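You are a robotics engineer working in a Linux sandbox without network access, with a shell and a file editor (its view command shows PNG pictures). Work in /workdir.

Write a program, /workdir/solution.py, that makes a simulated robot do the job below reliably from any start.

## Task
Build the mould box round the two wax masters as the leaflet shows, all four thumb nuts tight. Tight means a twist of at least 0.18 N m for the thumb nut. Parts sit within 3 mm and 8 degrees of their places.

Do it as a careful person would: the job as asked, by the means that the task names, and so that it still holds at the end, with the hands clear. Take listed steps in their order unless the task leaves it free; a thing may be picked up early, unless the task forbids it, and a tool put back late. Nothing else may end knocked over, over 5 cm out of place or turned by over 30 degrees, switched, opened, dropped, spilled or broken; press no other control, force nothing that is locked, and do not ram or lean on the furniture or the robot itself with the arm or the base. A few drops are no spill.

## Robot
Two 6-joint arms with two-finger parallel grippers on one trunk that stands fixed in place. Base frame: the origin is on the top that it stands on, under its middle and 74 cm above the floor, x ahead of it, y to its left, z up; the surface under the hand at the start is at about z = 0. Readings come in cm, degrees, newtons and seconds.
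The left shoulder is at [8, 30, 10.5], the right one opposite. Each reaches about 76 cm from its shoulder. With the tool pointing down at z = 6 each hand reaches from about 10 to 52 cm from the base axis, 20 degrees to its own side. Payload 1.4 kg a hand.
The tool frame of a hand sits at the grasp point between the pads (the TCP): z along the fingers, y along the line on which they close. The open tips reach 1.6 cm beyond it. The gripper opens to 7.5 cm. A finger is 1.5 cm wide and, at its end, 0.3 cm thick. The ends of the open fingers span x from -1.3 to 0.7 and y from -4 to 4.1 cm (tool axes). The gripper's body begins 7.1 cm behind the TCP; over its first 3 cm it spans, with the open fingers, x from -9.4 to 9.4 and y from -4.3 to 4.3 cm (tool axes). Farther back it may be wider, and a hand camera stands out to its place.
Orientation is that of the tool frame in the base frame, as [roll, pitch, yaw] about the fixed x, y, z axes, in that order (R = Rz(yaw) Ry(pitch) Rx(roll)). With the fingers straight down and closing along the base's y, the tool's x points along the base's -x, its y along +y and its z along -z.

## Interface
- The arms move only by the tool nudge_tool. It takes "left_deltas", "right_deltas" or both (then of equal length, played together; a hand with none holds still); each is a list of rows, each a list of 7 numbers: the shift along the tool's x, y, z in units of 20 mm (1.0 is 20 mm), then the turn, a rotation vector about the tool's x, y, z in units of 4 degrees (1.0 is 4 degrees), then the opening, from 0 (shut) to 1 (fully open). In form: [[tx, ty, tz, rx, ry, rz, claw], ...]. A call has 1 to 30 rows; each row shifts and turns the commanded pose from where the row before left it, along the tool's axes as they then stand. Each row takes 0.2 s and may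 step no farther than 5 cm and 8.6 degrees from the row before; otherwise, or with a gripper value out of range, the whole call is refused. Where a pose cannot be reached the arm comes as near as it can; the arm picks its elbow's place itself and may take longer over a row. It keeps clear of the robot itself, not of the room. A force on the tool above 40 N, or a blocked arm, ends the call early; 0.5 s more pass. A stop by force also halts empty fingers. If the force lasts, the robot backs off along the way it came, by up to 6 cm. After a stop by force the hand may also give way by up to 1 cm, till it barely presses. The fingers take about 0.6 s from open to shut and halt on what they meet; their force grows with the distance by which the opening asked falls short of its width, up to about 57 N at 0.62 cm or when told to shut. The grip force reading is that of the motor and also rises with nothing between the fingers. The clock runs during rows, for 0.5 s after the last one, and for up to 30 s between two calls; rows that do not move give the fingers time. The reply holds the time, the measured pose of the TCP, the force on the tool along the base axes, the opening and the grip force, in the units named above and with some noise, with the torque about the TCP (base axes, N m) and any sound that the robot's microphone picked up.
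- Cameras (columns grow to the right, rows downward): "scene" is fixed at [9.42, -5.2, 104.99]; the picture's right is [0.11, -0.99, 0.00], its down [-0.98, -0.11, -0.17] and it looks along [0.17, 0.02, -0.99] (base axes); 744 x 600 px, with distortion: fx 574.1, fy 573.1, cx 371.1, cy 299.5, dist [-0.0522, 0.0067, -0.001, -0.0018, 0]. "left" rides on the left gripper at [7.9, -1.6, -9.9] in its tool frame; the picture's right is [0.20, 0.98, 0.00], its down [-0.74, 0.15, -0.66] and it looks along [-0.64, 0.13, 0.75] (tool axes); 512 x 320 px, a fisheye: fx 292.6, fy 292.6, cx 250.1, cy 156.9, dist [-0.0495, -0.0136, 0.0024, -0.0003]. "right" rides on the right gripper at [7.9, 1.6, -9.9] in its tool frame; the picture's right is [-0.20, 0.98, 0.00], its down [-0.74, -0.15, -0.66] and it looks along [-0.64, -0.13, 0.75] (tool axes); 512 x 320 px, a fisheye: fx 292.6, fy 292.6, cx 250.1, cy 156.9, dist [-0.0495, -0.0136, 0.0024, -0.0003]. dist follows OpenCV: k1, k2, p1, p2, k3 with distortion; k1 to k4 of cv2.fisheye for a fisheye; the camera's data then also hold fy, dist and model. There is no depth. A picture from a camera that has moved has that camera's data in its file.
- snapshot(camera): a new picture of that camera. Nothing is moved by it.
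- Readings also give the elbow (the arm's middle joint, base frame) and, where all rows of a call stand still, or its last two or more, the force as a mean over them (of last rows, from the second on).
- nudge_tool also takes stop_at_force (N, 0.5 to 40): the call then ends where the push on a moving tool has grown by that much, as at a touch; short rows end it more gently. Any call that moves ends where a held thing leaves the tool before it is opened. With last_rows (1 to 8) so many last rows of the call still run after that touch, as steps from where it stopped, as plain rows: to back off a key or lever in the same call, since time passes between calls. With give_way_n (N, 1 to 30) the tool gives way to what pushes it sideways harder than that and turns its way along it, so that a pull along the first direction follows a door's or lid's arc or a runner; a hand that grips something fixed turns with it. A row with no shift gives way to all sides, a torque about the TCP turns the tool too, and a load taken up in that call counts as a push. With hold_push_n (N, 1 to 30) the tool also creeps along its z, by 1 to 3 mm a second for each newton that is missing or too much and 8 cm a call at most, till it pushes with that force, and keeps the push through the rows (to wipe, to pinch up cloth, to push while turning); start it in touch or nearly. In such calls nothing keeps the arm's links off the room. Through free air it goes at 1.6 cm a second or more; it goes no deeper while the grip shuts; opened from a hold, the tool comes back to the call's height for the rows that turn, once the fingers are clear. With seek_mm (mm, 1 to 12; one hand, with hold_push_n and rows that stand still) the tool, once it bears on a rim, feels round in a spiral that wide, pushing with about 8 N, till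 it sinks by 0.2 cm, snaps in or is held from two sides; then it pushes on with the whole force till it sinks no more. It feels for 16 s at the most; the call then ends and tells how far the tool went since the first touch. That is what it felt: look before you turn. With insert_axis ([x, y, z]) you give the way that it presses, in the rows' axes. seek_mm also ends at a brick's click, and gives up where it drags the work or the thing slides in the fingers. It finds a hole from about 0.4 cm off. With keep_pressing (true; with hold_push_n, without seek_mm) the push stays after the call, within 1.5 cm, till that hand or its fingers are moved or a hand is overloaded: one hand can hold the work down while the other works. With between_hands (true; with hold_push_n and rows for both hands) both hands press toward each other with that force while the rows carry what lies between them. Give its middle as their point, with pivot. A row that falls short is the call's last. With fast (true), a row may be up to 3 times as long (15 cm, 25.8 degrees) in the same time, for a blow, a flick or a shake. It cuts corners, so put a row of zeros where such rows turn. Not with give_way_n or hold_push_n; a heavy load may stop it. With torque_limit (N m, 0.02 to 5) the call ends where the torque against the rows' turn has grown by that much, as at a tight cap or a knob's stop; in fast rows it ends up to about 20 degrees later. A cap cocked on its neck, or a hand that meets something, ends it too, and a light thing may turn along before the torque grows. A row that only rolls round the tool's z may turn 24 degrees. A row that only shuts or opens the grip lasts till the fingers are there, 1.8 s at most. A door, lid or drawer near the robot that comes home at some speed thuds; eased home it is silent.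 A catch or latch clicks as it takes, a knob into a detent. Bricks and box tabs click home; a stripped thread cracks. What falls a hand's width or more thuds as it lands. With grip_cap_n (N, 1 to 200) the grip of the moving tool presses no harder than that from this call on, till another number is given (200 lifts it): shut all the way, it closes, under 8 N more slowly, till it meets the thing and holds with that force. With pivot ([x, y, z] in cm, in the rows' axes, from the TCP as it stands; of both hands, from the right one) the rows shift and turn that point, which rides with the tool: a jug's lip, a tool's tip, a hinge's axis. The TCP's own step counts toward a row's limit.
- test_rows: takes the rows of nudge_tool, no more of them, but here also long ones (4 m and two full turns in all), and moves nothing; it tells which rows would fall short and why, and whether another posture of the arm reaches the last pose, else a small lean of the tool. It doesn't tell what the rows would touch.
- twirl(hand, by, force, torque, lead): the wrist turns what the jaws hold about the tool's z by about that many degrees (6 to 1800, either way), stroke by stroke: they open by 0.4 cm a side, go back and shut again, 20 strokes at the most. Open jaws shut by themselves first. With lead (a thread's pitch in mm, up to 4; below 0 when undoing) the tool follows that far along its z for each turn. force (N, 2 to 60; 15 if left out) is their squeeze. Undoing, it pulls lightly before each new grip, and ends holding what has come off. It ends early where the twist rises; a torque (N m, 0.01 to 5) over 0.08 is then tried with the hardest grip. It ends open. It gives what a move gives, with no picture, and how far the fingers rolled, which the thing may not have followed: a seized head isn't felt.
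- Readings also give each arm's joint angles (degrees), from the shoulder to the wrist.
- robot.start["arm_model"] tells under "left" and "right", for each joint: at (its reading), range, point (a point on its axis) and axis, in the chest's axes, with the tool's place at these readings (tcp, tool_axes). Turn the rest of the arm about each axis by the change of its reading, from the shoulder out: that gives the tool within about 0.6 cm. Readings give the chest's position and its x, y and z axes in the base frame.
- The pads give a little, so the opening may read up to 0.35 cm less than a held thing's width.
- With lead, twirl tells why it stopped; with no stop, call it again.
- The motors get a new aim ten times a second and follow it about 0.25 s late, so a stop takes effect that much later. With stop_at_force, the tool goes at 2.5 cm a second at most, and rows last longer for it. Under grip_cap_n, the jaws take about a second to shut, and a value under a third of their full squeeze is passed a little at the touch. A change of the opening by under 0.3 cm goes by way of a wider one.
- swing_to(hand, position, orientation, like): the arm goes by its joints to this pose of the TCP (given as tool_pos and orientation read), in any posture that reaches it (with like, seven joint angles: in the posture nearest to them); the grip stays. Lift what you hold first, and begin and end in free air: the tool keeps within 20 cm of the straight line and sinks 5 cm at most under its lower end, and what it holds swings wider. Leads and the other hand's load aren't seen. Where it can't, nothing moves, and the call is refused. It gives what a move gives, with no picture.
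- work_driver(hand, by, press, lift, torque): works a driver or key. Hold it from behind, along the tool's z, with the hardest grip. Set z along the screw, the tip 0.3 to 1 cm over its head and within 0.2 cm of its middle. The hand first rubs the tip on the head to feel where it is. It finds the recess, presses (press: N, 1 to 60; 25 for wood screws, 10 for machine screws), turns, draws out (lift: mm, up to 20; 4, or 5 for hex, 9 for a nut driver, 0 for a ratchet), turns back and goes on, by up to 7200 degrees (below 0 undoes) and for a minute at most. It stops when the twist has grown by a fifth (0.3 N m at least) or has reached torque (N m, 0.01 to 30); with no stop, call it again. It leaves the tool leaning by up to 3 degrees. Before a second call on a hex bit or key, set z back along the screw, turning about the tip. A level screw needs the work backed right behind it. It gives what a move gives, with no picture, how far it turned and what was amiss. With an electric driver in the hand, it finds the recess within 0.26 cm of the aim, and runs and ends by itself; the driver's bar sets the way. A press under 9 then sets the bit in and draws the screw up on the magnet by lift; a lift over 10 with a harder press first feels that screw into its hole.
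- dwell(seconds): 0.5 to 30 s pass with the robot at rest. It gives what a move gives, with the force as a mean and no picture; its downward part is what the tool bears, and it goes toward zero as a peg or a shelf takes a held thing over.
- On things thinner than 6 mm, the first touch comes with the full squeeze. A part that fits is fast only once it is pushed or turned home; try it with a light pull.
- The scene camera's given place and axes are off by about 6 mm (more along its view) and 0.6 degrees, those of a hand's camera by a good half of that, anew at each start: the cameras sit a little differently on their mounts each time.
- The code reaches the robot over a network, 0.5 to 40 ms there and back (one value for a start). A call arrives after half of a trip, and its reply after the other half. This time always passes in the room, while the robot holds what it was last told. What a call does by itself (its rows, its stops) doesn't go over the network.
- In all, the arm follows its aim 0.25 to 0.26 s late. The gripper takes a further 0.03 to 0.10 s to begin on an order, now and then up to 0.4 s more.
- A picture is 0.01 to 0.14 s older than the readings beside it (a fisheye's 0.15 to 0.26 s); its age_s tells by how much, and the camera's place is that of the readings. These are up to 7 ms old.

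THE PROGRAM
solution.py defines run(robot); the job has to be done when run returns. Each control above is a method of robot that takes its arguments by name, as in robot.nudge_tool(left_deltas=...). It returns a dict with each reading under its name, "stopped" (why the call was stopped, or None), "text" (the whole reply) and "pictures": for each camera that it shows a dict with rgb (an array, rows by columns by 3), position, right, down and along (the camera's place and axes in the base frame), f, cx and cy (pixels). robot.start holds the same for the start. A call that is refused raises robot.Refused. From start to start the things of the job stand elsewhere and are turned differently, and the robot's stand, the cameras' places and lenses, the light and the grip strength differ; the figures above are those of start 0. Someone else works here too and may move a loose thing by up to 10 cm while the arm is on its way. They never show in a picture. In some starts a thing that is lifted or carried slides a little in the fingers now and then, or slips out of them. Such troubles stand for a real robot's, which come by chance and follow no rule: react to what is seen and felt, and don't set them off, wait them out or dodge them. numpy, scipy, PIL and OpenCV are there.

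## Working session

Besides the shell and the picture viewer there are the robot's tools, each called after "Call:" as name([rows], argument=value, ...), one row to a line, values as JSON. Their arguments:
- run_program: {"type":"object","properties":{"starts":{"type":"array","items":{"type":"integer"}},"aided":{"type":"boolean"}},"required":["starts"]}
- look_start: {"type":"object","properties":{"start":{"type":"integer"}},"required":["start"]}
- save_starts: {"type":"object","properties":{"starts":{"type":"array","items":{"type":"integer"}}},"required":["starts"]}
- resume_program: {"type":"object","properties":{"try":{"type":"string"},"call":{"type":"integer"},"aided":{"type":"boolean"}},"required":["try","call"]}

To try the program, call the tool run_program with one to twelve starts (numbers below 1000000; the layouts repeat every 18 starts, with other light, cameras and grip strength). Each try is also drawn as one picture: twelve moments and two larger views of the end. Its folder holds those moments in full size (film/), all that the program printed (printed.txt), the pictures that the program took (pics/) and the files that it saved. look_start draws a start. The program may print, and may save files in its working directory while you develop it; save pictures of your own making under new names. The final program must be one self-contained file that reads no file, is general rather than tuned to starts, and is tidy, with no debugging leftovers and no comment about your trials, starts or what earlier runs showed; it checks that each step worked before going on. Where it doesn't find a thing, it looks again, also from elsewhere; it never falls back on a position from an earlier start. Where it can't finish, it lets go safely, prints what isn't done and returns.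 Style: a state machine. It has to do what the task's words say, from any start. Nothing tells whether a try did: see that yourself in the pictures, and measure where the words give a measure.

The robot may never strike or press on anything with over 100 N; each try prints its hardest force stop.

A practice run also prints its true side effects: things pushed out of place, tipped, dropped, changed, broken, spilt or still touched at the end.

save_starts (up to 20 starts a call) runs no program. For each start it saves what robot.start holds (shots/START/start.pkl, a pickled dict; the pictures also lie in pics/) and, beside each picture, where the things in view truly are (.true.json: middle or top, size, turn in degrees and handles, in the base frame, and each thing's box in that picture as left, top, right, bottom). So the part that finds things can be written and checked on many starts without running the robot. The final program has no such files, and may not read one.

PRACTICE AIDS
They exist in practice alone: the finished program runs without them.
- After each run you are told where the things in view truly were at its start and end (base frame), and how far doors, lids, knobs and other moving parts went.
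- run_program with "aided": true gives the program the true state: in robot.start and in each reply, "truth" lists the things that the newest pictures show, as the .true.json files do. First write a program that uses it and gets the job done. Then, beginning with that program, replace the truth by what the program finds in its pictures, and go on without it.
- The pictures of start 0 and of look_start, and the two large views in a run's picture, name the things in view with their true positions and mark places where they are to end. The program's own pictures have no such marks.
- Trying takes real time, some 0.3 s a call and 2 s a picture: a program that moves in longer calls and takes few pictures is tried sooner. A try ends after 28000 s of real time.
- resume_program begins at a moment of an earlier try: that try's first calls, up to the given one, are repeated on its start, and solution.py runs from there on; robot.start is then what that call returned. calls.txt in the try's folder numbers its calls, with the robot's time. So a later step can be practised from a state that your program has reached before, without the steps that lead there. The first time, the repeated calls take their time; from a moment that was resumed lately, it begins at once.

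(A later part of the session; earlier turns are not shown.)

Call:
run_program(starts=[0,3,7,15])

```text
start 0: the program ran to its end; ended at 1454 s after 816 calls; force stops 0; side effects: none; picture: runs/023_start0/film.png
truly, at the start (base frame, cm): red master rose middle [17.4, -8.1, 1.3], turned -2.0 degrees; yellow master daisy middle [12.5, -15.7, 1.1], turned 34.0 degrees; grooved post middle [17.3, 9.1, 2.3], turned -145.0 degrees; grooved post middle [45.5, 30.2, 2.3], turned -26.0 degrees; grooved post middle [21.4, 17.2, 2.3], turned 58.0 degrees; grooved post middle [33.0, 22.6, 2.3], turned 36.0 degrees; long amber wall middle [49.4, -28.6, 3.0], turned -95.0 degrees; long amber wall middle [45.2, -28.2, 3.0], turned -95.0 degrees; short amber wall middle [41.0, -27.8, 3.0], turned -95.0 degrees; short amber wall middle [36.8, -27.4, 3.0], turned -95.0 degrees; blue top frame middle [48.6, 5.7, 1.6], turned -89.0 degrees; thumb nut middle [25.0, 30.7, 0.8], turned 26.0 degrees; thumb nut middle [14.0, 21.5, 0.8], turned 131.0 degrees; thumb nut middle [28.6, 7.4, 0.8], turned -34.0 degrees; thumb nut middle [32.4, 14.2, 0.8], turned -156.0 degrees; wall rest middle [43.1, -28.0, 0.9], turned -95.0 degrees
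truly, at the end (base frame, cm): red master rose middle [32.5, -2.9, 2.9], turned -19.0 degrees; yellow master daisy middle [32.4, -8.2, 2.7], turned 86.0 degrees; grooved post middle [28.4, -11.5, 3.8], turned 179.0 degrees; grooved post middle [36.5, 0.4, 3.9], turned 0.0 degrees; grooved post middle [36.4, -11.6, 3.8], turned 1.0 degrees; grooved post middle [28.5, 0.5, 3.9], turned -2.0 degrees; long amber wall middle [28.5, -5.5, 3.8], turned 90.0 degrees; long amber wall middle [36.5, -5.5, 3.8], turned -90.0 degrees; short amber wall middle [32.4, -11.6, 3.8], turned 179.0 degrees; short amber wall middle [32.5, 0.4, 3.8], turned 180.0 degrees; blue top frame middle [32.4, -5.5, 6.5], turned -91.0 degrees; thumb nut middle [25.0, 30.7, 0.8], turned 26.0 degrees; thumb nut middle [14.0, 21.5, 0.8], turned 131.0 degrees; thumb nut middle [28.4, -11.5, 7.7], turned -12.0 degrees; thumb nut middle [36.4, -11.6, 7.7], turned -5.0 degrees; wall rest middle [43.1, -28.0, 0.9], turned -95.0 degrees
tighten: stopped in row 14 (right hand): the held thing left the tool; the comm
tighten: stopped in row 13 (right hand): the held thing left the tool; the comm
tighten: stopped in row 10 (right hand): the held thing left the tool; the comm
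tighten: stopped in row 12 (right hand): the held thing left the tool; the comm
tighten: stopped in row 15 (right hand): the held thing left the tool; the comm
tighten: stopped in row 11 (right hand): the held thing left the tool; the comm
tighten: stopped in row 12 (right hand): the held thing left the tool; the comm
tighten: stopped in row 11 (right hand): the held thing left the tool; the comm
tighten: stopped in row 13 (right hand): the held thing left the tool; the comm
tighten: stopped in row 11 (right hand): the held thing left the tool; the comm
tighten: stopped in row 11 (right hand): the held thing left the tool; the comm
tighten: stopped in row 11 (right hand): the held thing left the tool; the comm
tighten: stopped in row 11 (right hand): the held thing left the tool; the comm
tighten: stopped in row 12 (right hand): the held thing left the tool; the comm
tighten: stopped in row 11 (right hand): the held thing left the tool; the comm
tighten: stopped in row 11 (right hand): the held thing left the tool; the comm
tighten: stopped in row 11 (right hand): the held thing left the tool; the comm
tighten: stopped in row 11 (right hand): the held thing left the tool; the comm
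tighten: stopped in row 11 (right hand): the held thing left the tool; the comm
tighten: stopped in row 11 (right hand): the held thing left the tool; the comm
tighten: stopped in row 12 (right hand): the held thing left the tool; the comm
tighten: stopped in row 11 (right hand): the held thing left the tool; the comm
tighten: stopped in row 11 (right hand): the held thing left the tool; the comm
tighten: stopped in row 11 (right hand): the held thing left the tool; the comm
tighten: stopped in row 12 (right hand): the held thing left the tool; the comm
tighten: stopped in row 9 (right hand): the held thing left the tool; the comma
tighten: stopped in row 11 (right hand): the held thing left the tool; the comm
tighten: stopped in row 11 (right hand): the held thing left the tool; the comm
tighten: stopped in row 11 (right hand): the held thing left the tool; the comm
tighten: stopped in row 13 (right hand): the held thing left the tool; the comm
Not done: nut, nut, nut
clock 1454 cpu 86 calls 816

start 3: the program ran to its end; ended at 3144 s after 3365 calls; force stops 0; side effects: mb wall is still touched; picture: runs/023_start3/film.png
truly, at the start (base frame, cm): red master rose middle [45.6, 15.6, 1.3], turned 119.0 degrees; yellow master daisy middle [36.6, 18.6, 1.1], turned -69.0 degrees; grooved post middle [36.3, 42.6, 2.3], turned 152.0 degrees; grooved post middle [17.0, 17.4, 2.3], turned -24.0 degrees; grooved post middle [31.0, 18.6, 2.3], turned 6.0 degrees; grooved post middle [43.9, 26.9, 2.3], turned -115.0 degrees; long amber wall middle [35.0, -16.1, 3.0], turned -97.0 degrees; long amber wall middle [30.8, -15.5, 3.0], turned -97.0 degrees; short amber wall middle [26.7, -15.0, 3.0], turned -97.0 degrees; short amber wall middle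 [22.5, -14.5, 3.0], turned -97.0 degrees; blue top frame middle [48.7, 1.6, 1.6], turned -103.0 degrees; thumb nut middle [36.3, 27.0, 0.8], turned -117.0 degrees; thumb nut middle [17.9, 44.9, 0.8], turned -87.0 degrees; thumb nut middle [59.3, 37.5, 0.8], turned -85.0 degrees; thumb nut middle [46.9, 21.8, 0.8], turned -155.0 degrees; wall rest middle [28.8, -15.3, 0.9], turned -97.0 degrees
truly, at the end (base frame, cm): red master rose middle [32.5, 7.1, 2.9], turned 96.0 degrees; yellow master daisy middle [32.5, 1.9, 2.7], turned -87.0 degrees; grooved post middle [36.5, 10.5, 3.9], turned 89.0 degrees; grooved post middle [28.5, -1.5, 3.9], turned -1.0 degrees; grooved post middle [28.5, 10.6, 3.9], turned 0.0 degrees; grooved post middle [36.5, -1.5, 3.9], turned -180.0 degrees; long amber wall middle [26.2, -33.4, 15.4], turned 179.0 degrees; long amber wall middle [28.6, 4.6, 3.8], turned -90.0 degrees; short amber wall middle [26.6, -15.0, 3.0], turned -97.0 degrees; short amber wall middle [22.5, -14.5, 3.0], turned -97.0 degrees; blue top frame middle [48.7, 1.6, 1.6], turned -103.0 degrees; thumb nut middle [36.3, 27.0, 0.8], turned -117.0 degrees; thumb nut middle [17.9, 44.9, 0.8], turned -87.0 degrees; thumb nut middle [59.3, 37.5, 0.8], turned -85.0 degrees; thumb nut middle [46.9, 21.8, 0.8], turned -155.0 degrees; wall rest middle [28.7, -15.3, 0.9], turned -97.0 degrees
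slip_on: the post does not go on
tilt_in: the long wall does not go in
tilt_in: the long wall does not go in
tilt_in: the long wall does not go in
tilt_in: the long wall does not go in
tilt_in: the long wall does not go in
tilt_in: the long wall does not go in
tilt_in: the long wall does not go in
tilt_in: the long wall does not go in
tilt_in: the long wall does not go in
tilt_in: the long wall does not go in
tilt_in: the long wall does not go in
tilt_in: the long wall does not go in
tilt_in: the long wall does not go in
tilt_in: the long wall does not go in
tilt_in: the long wall does not go in
tilt_in: the long wall does not go in
tilt_in: the long wall does not go in
tilt_in: the long wall does not go in
tilt_in: the long wall does not go in
tilt_in: the long wall does not go in
tilt_in: the long wall does not go in
tilt_in: the long wall does not go in
tilt_in: the long wall does not go in
tilt_in: the long wall does not go in
tilt_in: the long wall does not go in
tilt_in: the long wall does not go in
tilt_in: the long wall does not go in
tilt_in: the long wall does not go in
tilt_in: the long wall does not go in
Not done: long wall, short wall, short wall, frame, nut, nut, nut, nut
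clock 3144 cpu 99 calls 3365

start 7: the program ran to its end; ended at 1262 s after 753 calls; force stops 0; side effects: none; picture: runs/023_start7/film.png
truly, at the start (base frame, cm): red master rose middle [42.2, 18.5, 1.3], turned 42.0 degrees; yellow master daisy middle [35.5, -29.1, 1.1], turned -105.0 degrees; grooved post middle [41.5, 31.8, 2.3], turned -43.0 degrees; grooved post middle [11.4, -12.2, 2.3], turned 29.0 degrees; grooved post middle [6.7, 7.4, 2.3], turned 164.0 degrees; grooved post middle [25.8, 3.4, 2.3], turned 101.0 degrees; long amber wall middle [37.2, -43.1, 3.0], turned -101.0 degrees; long amber wall middle [33.1, -42.3, 3.0], turned -101.0 degrees; short amber wall middle [28.9, -41.4, 3.0], turned -101.0 degrees; short amber wall middle [24.8, -40.6, 3.0], turned -101.0 degrees; blue top frame middle [43.2, -12.3, 1.6], turned -88.0 degrees; thumb nut middle [5.9, 13.9, 0.8], turned 23.0 degrees; thumb nut middle [36.4, 16.2, 0.8], turned -177.0 degrees; thumb nut middle [36.2, 5.4, 0.8], turned 0.0 degrees; thumb nut middle [19.4, 18.7, 0.8], turned -179.0 degrees; wall rest middle [31.0, -41.9, 0.9], turned -101.0 degrees
truly, at the end (base frame, cm): red master rose middle [27.5, -7.9, 2.9], turned -2.0 degrees; yellow master daisy middle [27.4, -13.1, 2.7], turned -46.0 degrees; grooved post middle [23.5, -4.5, 3.9], turned 180.0 degrees; grooved post middle [31.5, -16.6, 3.8], turned 0.0 degrees; grooved post middle [23.4, -16.5, 3.9], turned 179.0 degrees; grooved post middle [31.5, -4.6, 3.9], turned 90.0 degrees; long amber wall middle [31.5, -10.5, 3.8], turned 90.0 degrees; long amber wall middle [23.5, -10.5, 3.8], turned 90.0 degrees; short amber wall middle [27.5, -16.6, 3.8], turned -180.0 degrees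; short amber wall middle [27.5, -4.6, 3.8], turned 180.0 degrees; blue top frame middle [27.5, -10.5, 6.5], turned -90.0 degrees; thumb nut middle [5.9, 13.9, 0.8], turned 23.0 degrees; thumb nut middle [36.4, 16.2, 0.8], turned -177.0 degrees; thumb nut middle [31.4, -16.5, 7.7], turned 125.0 degrees; thumb nut middle [19.4, 18.7, 0.8], turned -179.0 degrees; wall rest middle [31.2, -41.8, 0.9], turned -102.0 degrees
approach: the short wall lies otherwise than planned
approach: the short wall lies otherwise than planned
tighten: stopped in row 12 (right hand): the held thing left the tool; the comm
tighten: stopped in row 12 (right hand): the held thing left the tool; the comm
tighten: stopped in row 11 (right hand): the held thing left the tool; the comm
tighten: stopped in row 13 (right hand): the held thing left the tool; the comm
tighten: stopped in row 10 (right hand): the held thing left the tool; the comm
tighten: stopped in row 12 (right hand): the held thing left the tool; the comm
tighten: stopped in row 11 (right hand): the held thing left the tool; the comm
tighten: stopped in row 11 (right hand): the held thing left the tool; the comm
tighten: stopped in row 11 (right hand): the held thing left the tool; the comm
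tighten: stopped in row 11 (right hand): the held thing left the tool; the comm
tighten: stopped in row 13 (right hand): the held thing left the tool; the comm
tighten: stopped in row 10 (right hand): the held thing left the tool; the comm
tighten: stopped in row 9 (right hand): the held thing left the tool; the comma
tighten: stopped in row 11 (right hand): the held thing left the tool; the comm
tighten: stopped in row 11 (right hand): the held thing left the tool; the comm
tighten: stopped in row 12 (right hand): the held thing left the tool; the comm
tighten: stopped in row 9 (right hand): the held thing left the tool; the comma
tighten: stopped in row 10 (right hand): the held thing left the tool; the comm
tighten: stopped in row 10 (right hand): the held thing left the tool; the comm
tighten: stopped in row 11 (right hand): the held thing left the tool; the comm
tighten: stopped in row 11 (right hand): the held thing left the tool; the comm
tighten: stopped in row 11 (right hand): the held thing left the tool; the comm
tighten: stopped in row 10 (right hand): the held thing left the tool; the comm
tighten: stopped in row 10 (right hand): the held thing left the tool; the comm
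tighten: stopped in row 11 (right hand): the held thing left the tool; the comm
tighten: stopped in row 11 (right hand): the held thing left the tool; the comm
tighten: stopped in row 9 (right hand): the held thing left the tool; the comma
tighten: stopped in row 9 (right hand): the held thing left the tool; the comma
Not done: nut, nut, nut, nut
clock 1262 cpu 77 calls 753

start 15: the program ran to its end; ended at 1400 s after 787 calls; force stops 0; side effects: none; picture: runs/023_start15/film.png
truly, at the start (base frame, cm): red master rose middle [14.8, -2.7, 1.3], turned 107.0 degrees; yellow master daisy middle [29.1, 14.7, 1.1], turned -159.0 degrees; grooved post middle [32.4, -12.8, 2.3], turned -105.0 degrees; grooved post middle [39.4, 29.0, 2.3], turned -25.0 degrees; grooved post middle [6.4, 12.2, 2.3], turned 101.0 degrees; grooved post middle [47.1, 16.4, 2.3], turned -72.0 degrees; long amber wall middle [56.2, -25.9, 3.0], turned -96.0 degrees; long amber wall middle [52.0, -25.5, 3.0], turned -96.0 degrees; short amber wall middle [47.8, -25.0, 3.0], turned -96.0 degrees; short amber wall middle [43.7, -24.6, 3.0], turned -96.0 degrees; blue top frame middle [49.0, -0.5, 1.6], turned -106.0 degrees; thumb nut middle [29.9, 20.4, 0.8], turned 41.0 degrees; thumb nut middle [35.5, 12.2, 0.8], turned -154.0 degrees; thumb nut middle [51.4, 38.3, 0.8], turned -131.0 degrees; thumb nut middle [36.3, 35.0, 0.8], turned -42.0 degrees; wall rest middle [49.9, -25.3, 0.9], turned -96.0 degrees
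truly, at the end (base frame, cm): red master rose middle [32.5, 2.2, 2.9], turned 91.0 degrees; yellow master daisy middle [32.4, -3.0, 2.7], turned -162.0 degrees; grooved post middle [36.4, -6.5, 3.9], turned -91.0 degrees; grooved post middle [36.6, 5.5, 3.9], turned 1.0 degrees; grooved post middle [28.6, 5.6, 3.8], turned 179.0 degrees; grooved post middle [28.4, -6.4, 3.9], turned 179.0 degrees; long amber wall middle [36.5, -0.5, 3.8], turned -91.0 degrees; long amber wall middle [28.5, -0.4, 3.8], turned -90.0 degrees; short amber wall middle [32.5, 5.6, 3.8], turned 179.0 degrees; short amber wall middle [32.5, -6.4, 3.8], turned 179.0 degrees; blue top frame middle [32.5, -0.4, 6.5], turned -91.0 degrees; thumb nut middle [29.9, 20.4, 0.8], turned 41.0 degrees; thumb nut middle [35.5, 12.2, 0.8], turned -154.0 degrees; thumb nut middle [51.4, 38.3, 0.8], turned -131.0 degrees; thumb nut middle [28.6, 5.6, 7.7], turned -35.0 degrees; wall rest middle [49.9, -25.2, 0.9], turned -96.0 degrees
tighten: stopped in row 12 (left hand): the held thing left the tool; the comma
tighten: stopped in row 11 (left hand): the held thing left the tool; the comma
tighten: stopped in row 11 (left hand): the held thing left the tool; the comma
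tighten: stopped in row 11 (left hand): the held thing left the tool; the comma
tighten: stopped in row 14 (left hand): the held thing left the tool; the comma
tighten: stopped in row 12 (left hand): the held thing left the tool; the comma
tighten: stopped in row 12 (left hand): the held thing left the tool; the comma
tighten: stopped in row 12 (left hand): the held thing left the tool; the comma
tighten: stopped in row 14 (left hand): the held thing left the tool; the comma
tighten: stopped in row 14 (left hand): the held thing left the tool; the comma
tighten: stopped in row 14 (left hand): the held thing left the tool; the comma
tighten: stopped in row 16 (left hand): the held thing left the tool; the comma
tighten: stopped in row 12 (left hand): the held thing left the tool; the comma
tighten: stopped in row 15 (left hand): the held thing left the tool; the comma
tighten: stopped in row 16 (left hand): the held thing left the tool; the comma
tighten: stopped in row 17 (left hand): the held thing left the tool; the comma
tighten: stopped in row 15 (left hand): the held thing left the tool; the comma
tighten: stopped in row 17 (left hand): the held thing left the tool; the comma
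tighten: stopped in row 17 (left hand): the held thing left the tool; the comma
tighten: stopped in row 15 (left hand): the held thing left the tool; the comma
tighten: stopped in row 15 (left hand): the held thing left the tool; the comma
tighten: stopped in row 17 (left hand): the held thing left the tool; the comma
tighten: stopped in row 12 (left hand): the held thing left the tool; the comma
tighten: stopped in row 15 (left hand): the held thing left the tool; the comma
tighten: stopped in row 18 (left hand): the held thing left the tool; the comma
tighten: stopped in row 14 (left hand): the held thing left the tool; the comma
tighten: stopped in row 15 (left hand): the held thing left the tool; the comma
tighten: stopped in row 15 (left hand): the held thing left the tool; the comma
tighten: stopped in row 15 (left hand): the held thing left the tool; the comma
tighten: stopped in row 17 (left hand): the held thing left the tool; the comma
Not done: nut, nut, nut, nut
clock 1400 cpu 82 calls 787
```

```bash
cd /workdir/runs; grep -n "task nut" 023_start0/trace.txt; awk '/task nut/{f=1} f' 023_start0/trace.txt | head -130 | cut -c1-220
```

```text
267:370 task nut [28.67  7.65  0.01] right cost 2.7 tilt 0 [-4.  -6.   7.7] sweep 239 seat
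330:445 task nut [32.5  14.33 -0.01] right cost 3.1 tilt 0 [ 4.  -6.   7.7] sweep 230 seat
370 task nut [28.67  7.65  0.01] right cost 2.7 tilt 0 [-4.  -6.   7.7] sweep 239 seat
370 == approach 547
374 locate 0.92 share 1.00 level 0.14 z 0.12 [ 0.   -0.07  0.11]
374 == grip 568
376 locate 0.86 share 1.00 level 0.15 z 0.22 [ 0.01 -0.03  0.11]
377 gap 2.4 off [-0.   -0.05  0.06]
377 == lift 573
379   in hand 0.97 share 0.56 [ 0.1   0.   -0.11] [ 0.02 -1.02 -0.  ] gap 2.4
379   in hand 0.99 share 0.56 [ 0.15  0.01 -0.18] [-0.01 -0.95 -0.  ] gap 2.4
379 == carry 576
381 sight 0.88 share 0.09 [-0.03 -0.01  0.01]
381   in hand 0.97 share 0.56 [ 0.1  -0.01 -0.1 ] [ 0.02 -0.8  -0.  ] gap 2.4
381   in hand 0.99 share 0.56 [ 0.16  0.   -0.17] [ 0.   -0.68  0.  ] gap 2.4
381 == slip_on 579
383 sight 0.86 share 0.09 [-0.02  0.    0.01]
383   in hand 0.96 share 0.56 [ 0.11 -0.   -0.11] [ 0.05 -0.59 -0.  ] gap 2.4
383   in hand 0.97 share 0.56 [ 0.18  0.01 -0.19] [ 0.04 -0.28  0.  ] gap 2.4
389    at [-0.09  0.04  0.96] lean 0.5 [0.6, -0.4, -2.0] gap 2.4
392    at [ 0.08 -0.07  0.05] lean 0.2 [-0.1, 1.2, 0.0] gap 2.4
393    at [ 0.08 -0.08 -0.13] lean 0.2 [0.6, 0.6, 3.2] gap 2.4
394    at [ 0.02  0.13 -0.24] lean 0.5 [-0.7, -0.3, 3.5] gap 2.4
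394    twist 0.01
395    at [-0.07  0.01 -0.19] lean 0.5 [0.8, 0.7, -10.1] gap 2.4
396 == release 598
399 PLACED nut 0.94 share 1.00 [-0.02  0.11 -0.05] lean 0.7
399 == choose 601
399 == tighten 601
399 spin right tilt 0 149.7649516346934 -80.23504836530658
403 sight 0.88 share 0.08 [0.01 0.   0.02]
406    stroke 0 0.04 gap 2.43 [ 0.06 -0.   -0.28] lag 0.1 [1.4, 0.6, -0.1] 618.0
407    back -0.01 [ 0.02  0.13 -0.01]
408    nut 0.78 [ 0.06 -0.07  0.42]
409    stroke 1 0.06 gap 2.43 [-0.02 -0.02  0.07] lag 0.4 [1.4, -0.3, 0.7] 628.0
410    back 0.01 [0.16 0.01 0.05]
411    nut 0.81 [ 0.05 -0.07  0.35]
412    stroke 2 0.0 gap 2.4 [-0.03  0.13 -0.07] lag 0.3 [0.5, -0.2, -0.2] 638.2
413    back 0.0 [ 0.07 -0.03 -0.02]
414    nut 0.79 [ 0.05 -0.07  0.29]
415    stroke 3 -0.01 gap 2.43 [-0.01  0.06 -0.05] lag 0.6 [0.2, -0.9, 0.9] 648.3
416    back -0.01 [ 0.08 -0.1  -0.12]
417    nut 0.77 [ 0.07 -0.05  0.23]
418    stroke 4 0.03 gap 2.43 [ 0.02  0.05 -0.13] lag 0.1 [2.7, 1.0, -0.1] 658.5
419    back 0.01 [-0.08 -0.05 -0.07]
420    nut 0.82 [ 0.05 -0.04  0.25]
421    stroke 5 0.03 gap 2.4 [-0.01  0.05 -0.14] lag 0.5 [1.7, -0.4, -0.5] 668.9
422    back 0.0 [ 0.12 -0.1  -0.01]
423    nut 0.76 [ 0.04 -0.07  0.08]
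424    stroke 6 0.06 gap 2.43 [ 0.    0.09 -0.1 ] lag 0.4 [1.6, 0.7, 1.1] 679.2
425    back 0.02 [ 0.11 -0.15 -0.09]
426    nut 0.71 [ 0.05 -0.06  0.  ]
427    stroke 7 0.01 gap 2.4 [ 0.02  0.07 -0.12] lag 0.2 [1.1, -1.1, 0.3] 689.4
428    back 0.01 [ 0.01 -0.1   0.01]
429    nut 0.80 [ 0.04 -0.07  0.05]
430    stroke 8 0.16 gap 2.4 [-0.02  0.06  0.  ] lag 1.8 [0.5, -0.7, -0.1] 700.0
431    back 0.0 [ 0.17 -0.14  0.01]
432    nut 0.78 [ 0.06 -0.05 -0.04]
438    tighten 4 0.02 0.20 turned 1.9
439    tighten 8 0.02 0.22 turned 5.4
440    tighten 12 0.02 0.30 turned 9.0
441    tighten 16 0.02 0.33 turned 12.9
442    tighten 20 0.02 0.38 turned 16.3
444    nut 0.78 [-0.05 -0.03  0.09]
445 == choose 723
445 task nut [32.5  14.33 -0.01] right cost 3.1 tilt 0 [ 4.  -6.   7.7] sweep 230 seat
445 == approach 723
448 locate 0.90 share 1.00 level 0.17 z 0.05 [-0.01  0.01  0.04]
448 == grip 735
451 locate 0.91 share 1.00 level 0.17 z 0.19 [-0.06  0.09  0.15]
454 gap 2.43 off [ 0.04  0.06 -0.27]
454 == lift 742
456   in hand 0.98 share 0.53 [ 0.02  0.01 -0.03] [ 0.  -0.2  0. ] gap 2.43
456   in hand 0.98 share 0.53 [ 0.03  0.01 -0.04] [ 0.01 -0.19  0.  ] gap 2.43
456 == carry 745
459 sight 0.66 share 0.20 [-0.03  0.02  0.01]
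459   in hand 0.85 share 0.53 [ 0.05  0.01 -0.06] [-0.01 -0.13  0.  ] gap 2.43
459   in hand 0.86 share 0.53 [ 0.1   0.02 -0.11] [-0.01  0.13  0.  ] gap 2.43
459 == slip_on 753
461 sight 0.73 share 0.23 [0.02 0.01 0.01]
461   in hand 0.97 share 0.53 [ 0.03  0.01 -0.04] [-0.05 -0.15  0.  ] gap 2.43
461   in hand 0.98 share 0.53 [ 0.06  0.02 -0.07] [-0.05 -0.05  0.  ] gap 2.43
462    at [ 0.   -0.02  0.86] lean 0.2 [-0.6, 0.1, -0.2] gap 2.43
465    at [ 0.1  -0.13  0.02] lean 0.4 [-1.1, -0.1, 0.4] gap 2.43
466    at [ 0.1  -0.11  0.01] lean 0.4 [0.0, 0.0, 3.6] gap 2.43
467    at [ 0.05  0.15 -0.12] lean 0.6 [0.7, -0.3, 2.6] gap 2.4
467    twist 0.04
468    at [-0.02  0.1  -0.02] lean 0.8 [-1.2, 0.6, -5.3] gap 2.4
469 == release 767
472 PLACED nut 0.92 share 1.00 [ 0.05  0.12 -0.03] lean 0.6
472 == choose 770
472 == tighten 770
472 spin right tilt 0 141.4407915941337 -88.55920840586627
476 sight 0.74 share 0.25 [ 0.02 -0.01  0.01]
479    stroke 0 0.02 gap 2.46 [-0.01  0.11 -0.18] lag 0.4 [0.4, 0.7, 0.2] 787.4
480    back 0.0 [0.13 0.04 0.03]
481    nut 0.79 [ 0.03 -0.07  0.5 ]
482    stroke 1 0.05 gap 2.4 [-0.04  0.16  0.03] lag 0.8 [0.4, -0.9, 0.8] 797.6
483    back 0.0 [ 0.2  -0.01  0.01]
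484    nut 0.79 [ 0.03 -0.08  0.36]
485    stroke 2 0.05 gap 2.43 [-0.03  0.18 -0.07] lag 0.6 [1.4, -0.9, -0.4] 807.7
486    back -0.03 [ 0.17 -0.03  0.04]
487    nut 0.82 [ 0.01 -0.07  0.4 ]
488    stroke 3 -0.02 gap 2.43 [ 0.02  0.1  -0.08] lag 0.1 [-0.8, -0.3, 0.4] 817.9
489    back 0.0 [ 0.1  -0.02 -0.06]
490    nut 0.75 [ 0.05 -0.06  0.27]
491    stroke 4 0.01 gap 2.4 [ 0.02  0.12 -0.13] lag 0.7 [0.1, -0.9, -0.8] 828.0
492    back -0.04 [ 0.15 -0.09  0.02]
493    nut 0.78 [ 0.03 -0.07  0.17]
494    stroke 5 0.0 gap 2.43 [-0.01  0.18 -0.06] lag 0.5 [1.0, -0.3, 1.5] 838.1
495    back -0.03 [ 0.25 -0.05 -0.08]
496    nut 0.72 [ 0.04 -0.08  0.06]
497    stroke 6 0.01 gap 2.43 [ 0.01  0.16 -0.11] lag 0.4 [1.0, 0.4, 0.4] 848.3
498    back -0.04 [ 0.06 -0.18  0.01]
499    nut 0.75 [ 0.04 -0.07  0.04]
500    stroke 7 0.01 gap 2.4 [0.01 0.16 0.01] lag 0.5 [1.1, 0.3, 0.8] 858.5
501    back -0.02 [ 0.15 -0.08  0.  ]
502    nut 0.83 [ 0.05 -0.06  0.05]
503    stroke 8 0.08 gap 2.4 [-0.03  0.17 -0.01] lag 1.3 [0.8, -0.5, -0.4] 868.8
504    back -0.03 [ 0.07 -0.13  0.01]
505    nut 0.81 [ 0.05 -0.07 -0.02]
506   >> stopped in row 14 (right hand): the held thing left the tool; the commanded pose is now the measured one
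506 TROUBLE stopped in row 14 (right hand): the held thing left the tool; the commanded pose is now the measured one
506 == recover 878
509 == choose 880
509 == tighten 880
509 spin right tilt 0 141.45361130382216 -88.54638869617783
512 sight 0.66 share 0.32 [ 0.03 -0.02  0.01]
516   >> stopped in row 13 (right hand): the held thing left the tool; the commanded pose is now the measured one
516 TROUBLE stopped in row 13 (right hand): the held thing left the tool; the commanded pose is now the measured one
516 == recover 896
519 == choose 898
```

```bash
cd /workdir/runs; grep -n "task\|TROUBLE\|PLACED" 023_start3/trace.txt | head -24 | cut -c1-160; awk '/task long/{f++} f>=1' 023_start3/trace.txt | head -95 | cut -c1-160
```

```text
19:70 task rose [45.42 15.71  0.  ] left cost 2.3 tilt 10 [0.  2.6 1.6] sweep 0 seat
41:100 PLACED rose 0.88 share 1.00 [ 0.05 -0.04  0.01] lean 0.5
43:100 task daisy [36.42 18.77 -0.02] left cost 2.6 tilt 10 [ 0.  -2.6  1.6] sweep 0 seat
65:129 PLACED daisy 0.93 share 1.00 [-0.02 -0.04 -0.01] lean 0.5
67:129 task post [30.64 18.79  0.04] left cost 1.8 tilt 10 [-4.   6.   1.6] sweep 0 seat
89:153 PLACED post 0.92 share 0.93 [-0.01  0.    0.04] lean 0.4
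91:153 task post [36.28 43.43 -0.  ] left cost 1.9 tilt 10 [4.  6.  1.6] sweep 0 seat
171:275 TROUBLE the post does not go on
194:307 PLACED post 0.96 share 0.62 [-0.03  0.03  0.01] lean 0.3
196:307 task post [16.71 17.49  0.01] left cost 2.1 tilt 10 [-4.  -6.   1.6] sweep 0 seat
218:334 PLACED post 0.84 share 0.93 [ 0.04 -0.03  0.03] lean 0.3
220:334 task post [43.68 27.3   0.05] left cost 2.2 tilt 19 [ 4.  -6.   1.6] sweep 0 seat
242:363 PLACED post 0.94 share 0.74 [ 0.02 -0.04  0.03] lean 0.4
244:363 task long wall [ 30.56 -15.29   0.8 ] right cost 2.4 tilt 10 [-4.   0.   1.6] sweep 0 seat
262:393 PLACED long wall 0.99 share 0.44 [0.05 0.   0.01] lean 0.7
264:393 task long wall [ 34.78 -15.81   0.76] right cost 2.1 tilt 19 [4.  0.  1.6] sweep 0 seat
325:498 TROUBLE the long wall does not go in
378:601 TROUBLE the long wall does not go in
431:705 TROUBLE the long wall does not go in
484:809 TROUBLE the long wall does not go in
537:914 TROUBLE the long wall does not go in
592:1007 TROUBLE the long wall does not go in
646:1109 TROUBLE the long wall does not go in
700:1211 TROUBLE the long wall does not go in
363 task long wall [ 30.56 -15.29   0.8 ] right cost 2.4 tilt 10 [-4.   0.   1.6] sweep 0 seat
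363 == approach 481
368 locate 0.96 share 0.78 level 0.16 z 0.78 [-0.06 -0.03 -0.02]
368 == grip 492
372 locate 0.94 share 0.84 level 0.16 z 0.82 [-0.04 -0.09  0.04]
375 gap 0.3 off [ 0.08 -0.04 -0.01]
375 == lift 500
377   in hand 0.97 share 0.33 [-0.23 -0.03 -0.05] [ 0.45 -1.73 -0.1 ] gap 0.3
377   in hand 0.97 share 0.33 [-0.21 -0.03 -0.13] [ 0.5  -1.98 -0.06] gap 0.3
377 == carry 502
379 sight 0.82 share 0.50 [-0.11 -0.02 -0.06]
379   in hand 0.94 share 0.24 [0.01 0.02 0.  ] [-0.17  0.4   0.14] gap 0.3
379   in hand 0.95 share 0.24 [ 0.02  0.03 -0.04] [-0.14  0.38  0.16] gap 0.3
379 == tilt_in 507
384    corner [0.09 0.   3.9 ]
389    at [-0.05 -0.08  3.51] lean 0.3 [0.4, -0.7, -0.4] gap 0.3
390    at [-0.03 -0.03  0.01] lean 0.3 [-0.5, -0.4, 5.1] gap 0.3
390 == release 518
393 PLACED long wall 0.99 share 0.44 [0.05 0.   0.01] lean 0.7
393 == choose 521
393 task long wall [ 34.78 -15.81   0.76] right cost 2.1 tilt 19 [4.  0.  1.6] sweep 0 seat
393 == approach 521
397 locate 0.94 share 0.88 level 0.17 z 0.92 [-0.15 -0.    0.16]
397 == grip 526
399 locate 0.94 share 0.95 level 0.16 z 0.87 [-0.03 -0.15 -0.05]
401 gap 0.3 off [ 0.03 -0.02 -0.07]
401 == lift 532
403   in hand 0.71 share 0.29 [-0.05  0.   -0.01] [0.06 0.75 0.12] gap 0.3
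403   in hand 0.90 share 0.29 [-0.46 -0.03 -0.24] [ 0.47 -3.04 -0.16] gap 0.3
403 SLID
403 == carry 534
405 sight 0.83 share 0.31 [-0.03 -0.07 -0.03]
405   in hand 0.96 share 0.21 [ 0.12 -0.02  0.02] [0.39 0.91 0.01] gap 0.3
405   in hand 0.96 share 0.21 [0.31 0.   0.13] [0.11 2.71 0.14] gap 0.3
405 == tilt_in 539
411    corner [ 0.22 -0.11  4.3 ]
416    at [0.18 0.01 3.41] lean 0.7 [1.9, 2.3, 1.2] gap 0.3
417    at [0.03 0.04 0.93] lean 0.3 [-0.3, -0.5, 1.9] gap 0.3
418 RETRY
418    at [0.03 0.04 0.93] lean 0.3 [-0.3, -0.5, 1.9] gap 0.3
420 sight 0.85 share 0.26 [ 0.06 -0.04  0.02]
420   in hand 0.96 share 0.22 [ 0.18 -0.01  0.02] [0.31 1.24 0.07] gap 0.3
420   in hand 0.96 share 0.22 [ 0.19 -0.01  0.1 ] [0.25 1.66 0.04] gap 0.3
425    corner [ 0.13 -0.    4.  ]
430    at [0.09 0.01 3.46] lean 0.4 [-1.3, -1.0, -0.3] gap 0.3
431    at [0.02 0.01 0.79] lean 0.2 [0.8, 0.2, 0.8] gap 0.3
432 RETRY
432    at [0.02 0.01 0.79] lean 0.2 [0.8, 0.2, 0.8] gap 0.3
434 sight 0.85 share 0.29 [-0.01 -0.02  0.01]
434   in hand 0.96 share 0.21 [ 0.11 -0.01  0.02] [0.36 0.66 0.02] gap 0.3
434   in hand 0.97 share 0.21 [0.28 0.01 0.11] [0.08 2.25 0.14] gap 0.3
440    corner [ 0.23 -0.05  4.13]
445    at [0.02 0.17 3.51] lean 0.3 [-0.3, -0.3, 1.0] gap 0.3
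446    at [-0.01  0.07  0.78] lean 0.3 [-1.5, -2.2, 4.6] gap 0.3
447 RETRY
447    at [-0.01  0.07  0.78] lean 0.3 [-1.5, -2.2, 4.6] gap 0.3
449 sight 0.84 share 0.16 [ 0.06 -0.03  0.03]
449   in hand 0.96 share 0.21 [ 0.12 -0.02  0.02] [0.4  0.75 0.02] gap 0.3
449   in hand 0.96 share 0.21 [0.31 0.01 0.14] [0.11 2.69 0.13] gap 0.3
459    corner [ 0.35 -0.14  4.36]
464    at [0.41 0.64 5.17] lean 0.9 [-0.6, -3.2, 4.8] gap 0.3
465 RETRY
465    at [0.41 0.64 5.17] lean 0.9 [-0.6, -3.2, 4.8] gap 0.3
467 sight 0.80 share 0.29 [ 0.01 -0.03 -0.01]
467   in hand 0.97 share 0.29 [0.23 0.   0.03] [0.17 1.61 0.14] gap 0.3
467   in hand 0.97 share 0.29 [0.23 0.   0.08] [0.13 1.84 0.11] gap 0.3
473    corner [ 0.11 -0.07  4.3 ]
478    at [ 0.09 -0.01  3.46] lean 0.6 [-1.3, -0.7, -0.5] gap 0.3
479    at [ 0.01 -0.06  0.71] lean 0.3 [0.4, -1.0, 5.9] gap 0.3
480 RETRY
480    at [ 0.01 -0.06  0.71] lean 0.3 [0.4, -1.0, 5.9] gap 0.3
482 sight 0.84 share 0.29 [ 0.03 -0.03 -0.  ]
482   in hand 0.96 share 0.21 [ 0.12 -0.02  0.02] [0.38 0.59 0.03] gap 0.3
482   in hand 0.97 share 0.21 [0.29 0.01 0.12] [0.09 2.3  0.16] gap 0.3
490    corner [ 0.55 -0.21  4.35]
495    at [0.54 0.72 5.16] lean 1.0 [-1.2, -2.4, 4.2] gap 0.3
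496 RETRY
496    at [0.54 0.72 5.16] lean 1.0 [-1.2, -2.4, 4.2] gap 0.3
498 sight 0.78 share 0.28 [ 0.02 -0.05 -0.04]
498   in hand 0.98 share 0.29 [0.22 0.   0.03] [0.18 1.43 0.14] gap 0.3
498   in hand 0.98 share 0.29 [0.22 0.   0.07] [0.14 1.65 0.11] gap 0.3
498 TROUBLE the long wall does not go in
498 == recover 618
500 == carry 620
502 sight 0.84 share 0.16 [-0.03 -0.    0.02]
502   in hand 0.98 share 0.29 [0.22 0.   0.03] [0.22 1.39 0.15] gap 0.3
502   in hand 0.97 share 0.29 [ 0.22 -0.    0.1 ] [0.16 1.71 0.1 ] gap 0.3
502 == tilt_in 624
509    corner [ 0.35 -0.02  4.27]
514    at [0.05 0.02 3.55] lean 0.5 [-1.1, -0.5, 0.1] gap 0.3
515    at [ 0.03 -0.01  0.69] lean 0.2 [0.3, -0.7, 5.0] gap 0.3
516 RETRY
516    at [ 0.03 -0.01  0.69] lean 0.2 [0.3, -0.7, 5.0] gap 0.3
518 sight 0.82 share 0.25 [ 0.04 -0.02  0.01]
518   in hand 0.96 share 0.23 [ 0.18 -0.01  0.03] [0.32 0.94 0.1 ] gap 0.3
```

```bash
cd /workdir/runs; for s in 0 3 7 15; do echo == $s; grep -c RETRY 023_start$s/trace.txt; grep "PLACED\|SLID" 023_start$s/trace.txt | cut -c1-100; done; cat /workdir/dev/lib.py
```

```text
== 0
0
90 PLACED rose 0.88 share 1.00 [0.02 0.06 0.06] lean 0.6
118 PLACED daisy 0.89 share 1.00 [-0.01  0.04  0.  ] lean 0.5
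144 PLACED post 0.86 share 0.93 [0.   0.07 0.01] lean 0.2
172 PLACED post 0.91 share 0.73 [0.04 0.1  0.05] lean 0.1
195 PLACED post 0.88 share 0.94 [-0.03 -0.02 -0.  ] lean 0.2
222 PLACED post 0.97 share 0.77 [-0.01  0.01  0.02] lean 0.4
253 PLACED long wall 0.98 share 0.38 [0.   0.   0.01] lean 0.2
283 PLACED long wall 0.99 share 0.34 [-0.01  0.    0.01] lean 0.2
309 PLACED short wall 0.99 share 0.40 [-0.   -0.    0.01] lean 0.1
341 PLACED short wall 0.99 share 0.44 [-0.   -0.03  0.01] lean 0.5
370 PLACED frame 0.88 share 0.70 [-0.03  0.01  0.03] lean 0.2
399 PLACED nut 0.94 share 1.00 [-0.02  0.11 -0.05] lean 0.7
472 PLACED nut 0.92 share 1.00 [ 0.05  0.12 -0.03] lean 0.6
== 3
183
100 PLACED rose 0.88 share 1.00 [ 0.05 -0.04  0.01] lean 0.5
129 PLACED daisy 0.93 share 1.00 [-0.02 -0.04 -0.01] lean 0.5
153 PLACED post 0.92 share 0.93 [-0.01  0.    0.04] lean 0.4
250 SLID
264 SLID
307 PLACED post 0.96 share 0.62 [-0.03  0.03  0.01] lean 0.3
334 PLACED post 0.84 share 0.93 [ 0.04 -0.03  0.03] lean 0.3
363 PLACED post 0.94 share 0.74 [ 0.02 -0.04  0.03] lean 0.4
393 PLACED long wall 0.99 share 0.44 [0.05 0.   0.01] lean 0.7
403 SLID
1663 SLID
== 7
1
94 PLACED rose 0.88 share 1.00 [-0.05 -0.08  0.  ] lean 0.4
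125 PLACED daisy 0.91 share 1.00 [0.03 0.07 0.03] lean 0.4
152 PLACED post 0.86 share 0.93 [0.03 0.03 0.02] lean 0.1
182 PLACED post 0.81 share 0.92 [-0.04 -0.04  0.  ] lean 0.4
212 PLACED post 0.95 share 0.94 [-0.02 -0.04  0.01] lean 0.3
244 PLACED post 0.81 share 0.93 [-0.03  0.02  0.  ] lean 0.4
269 PLACED long wall 0.99 share 0.40 [0.01 0.   0.  ] lean 0.2
280 SLID
302 PLACED long wall 0.99 share 0.36 [-0.01 -0.    0.  ] lean 0.2
348 PLACED short wall 0.99 share 0.40 [-0.    0.01  0.01] lean 0.1
379 PLACED short wall 0.96 share 0.37 [-0.    0.02  0.  ] lean 0.3
406 PLACED frame 0.83 share 0.65 [-0.03  0.08 -0.04] lean 0.3
449 PLACED nut 0.93 share 1.00 [ 0.09  0.18 -0.14] lean 0.4
== 15
3
93 PLACED rose 0.91 share 1.00 [0.   0.04 0.02] lean 0.5
162 PLACED daisy 0.91 share 1.00 [-0.05 -0.09  0.  ] lean 0.2
189 PLACED post 0.94 share 0.93 [ 0.03 -0.02  0.04] lean 0.0
211 PLACED post 0.89 share 0.92 [-0.05 -0.02 -0.  ] lean 0.2
222 SLID
235 PLACED post 0.94 share 0.81 [-0.03 -0.05  0.05] lean 0.3
264 PLACED post 0.83 share 0.94 [0.02 0.03 0.02] lean 0.2
289 PLACED long wall 0.94 share 0.50 [ 0.05 -0.    0.  ] lean 0.7
317 PLACED short wall 0.98 share 0.40 [ 0.   -0.03  0.01] lean 0.4
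347 PLACED short wall 0.91 share 0.42 [ 0.    0.02 -0.01] lean 0.2
378 PLACED long wall 0.91 share 0.48 [ 0.06 -0.   -0.01] lean 1.0
404 PLACED frame 0.84 share 0.66 [0.02 0.12 0.06] lean 0.5
429 PLACED nut 0.93 share 1.00 [ 0.16  0.04 -0.06] lean 0.5
import glob,os
for _f in sorted(glob.glob('/workdir/dev/src/p*.py')):
    exec(compile(open(_f).read(),_f,'exec'))
np.set_printoptions(precision=2,suppress=True,linewidth=200)
def read(r,h): return pose(Rotation.from_euler('xyz',r[h+'_orientation'],degrees=True).as_matrix(),r[h+'_tool_pos'])
def campose(p):
    u,_,vt=np.linalg.svd(np.array([p['right'],p['down'],p['along']]).T); return pose(u@vt,p['position'])
def show(v,sc=3,gam=.7): return cv2.resize((255*(v.rgb/255.)**gam).astype(np.uint8),None,fx=sc,fy=sc,interpolation=cv2.INTER_CUBIC)
def dots(im,uv,sc,col=(255,0,0),r=1):
    for u in (np.reshape(uv,(-1,2))+.5)*sc-.5:
        if np.abs(u).max()<9000: cv2.circle(im,(int(round(u[0])),int(round(u[1]))),r,col,-1)
    return im
def crop(im,uv,sc,w,h=None):
    h=h or w; u=(np.array(uv)*sc).astype(int); im=np.pad(im,((h,h),(w,w),(0,0))); u=np.clip(u,0,[im.shape[1]-2*w,im.shape[0]-2*h])
    return im[u[1]+h//2:u[1]+h//2+h,u[0]+w//2:u[0]+w//2+w]
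def vw(e,cover=True):
    v=View(e['pic'],e['T']@e['mount'])
    if cover:
        for hl in finger_hulls(e['gap']): v.cover(hl,e['T'])
    return v
def rect(v,T,z,half,n=480,grid=.5,gam=.7):
    g=np.linspace(-half,half,n); P=np.stack(np.meshgrid(g,-g),-1); P=np.dstack([P,np.full((n,n),z)])
    uv=v.project(P,T).astype(np.float32); im=cv2.remap((255*(v.rgb/255.)**gam).astype(np.uint8),uv[...,0],uv[...,1],cv2.INTER_CUBIC)
    for a in np.arange(-int(half/grid),int(half/grid)+1)*grid:
        for b in np.arange(-int(half/grid),int(half/grid)+1)*grid:
            cv2.circle(im,(int((a/half+1)/2*(n-1)),int((b/half+1)/2*(n-1))),2 if a==0 or b==0 else 1,(255,0,0),-1)
    return im
def overlay(v,model,T,w=320,sc=2.5,hiders=()):
    im=show(v,sc); o=Outline(v,model,T,hiders)
    if len(o.uv):
        q,tr=o.find(2.5); ok=(tr>.5)&(norm(q-o.uv,axis=1)<1.2)
        dots(im,o.uv[ok],sc,(255,0,255)); dots(im,o.uv[~ok],sc,(0,255,255))
    return crop(im,o.uv.mean(0) if len(o.uv) else (256,160),sc,w)
def note(*a): print(*a)
```

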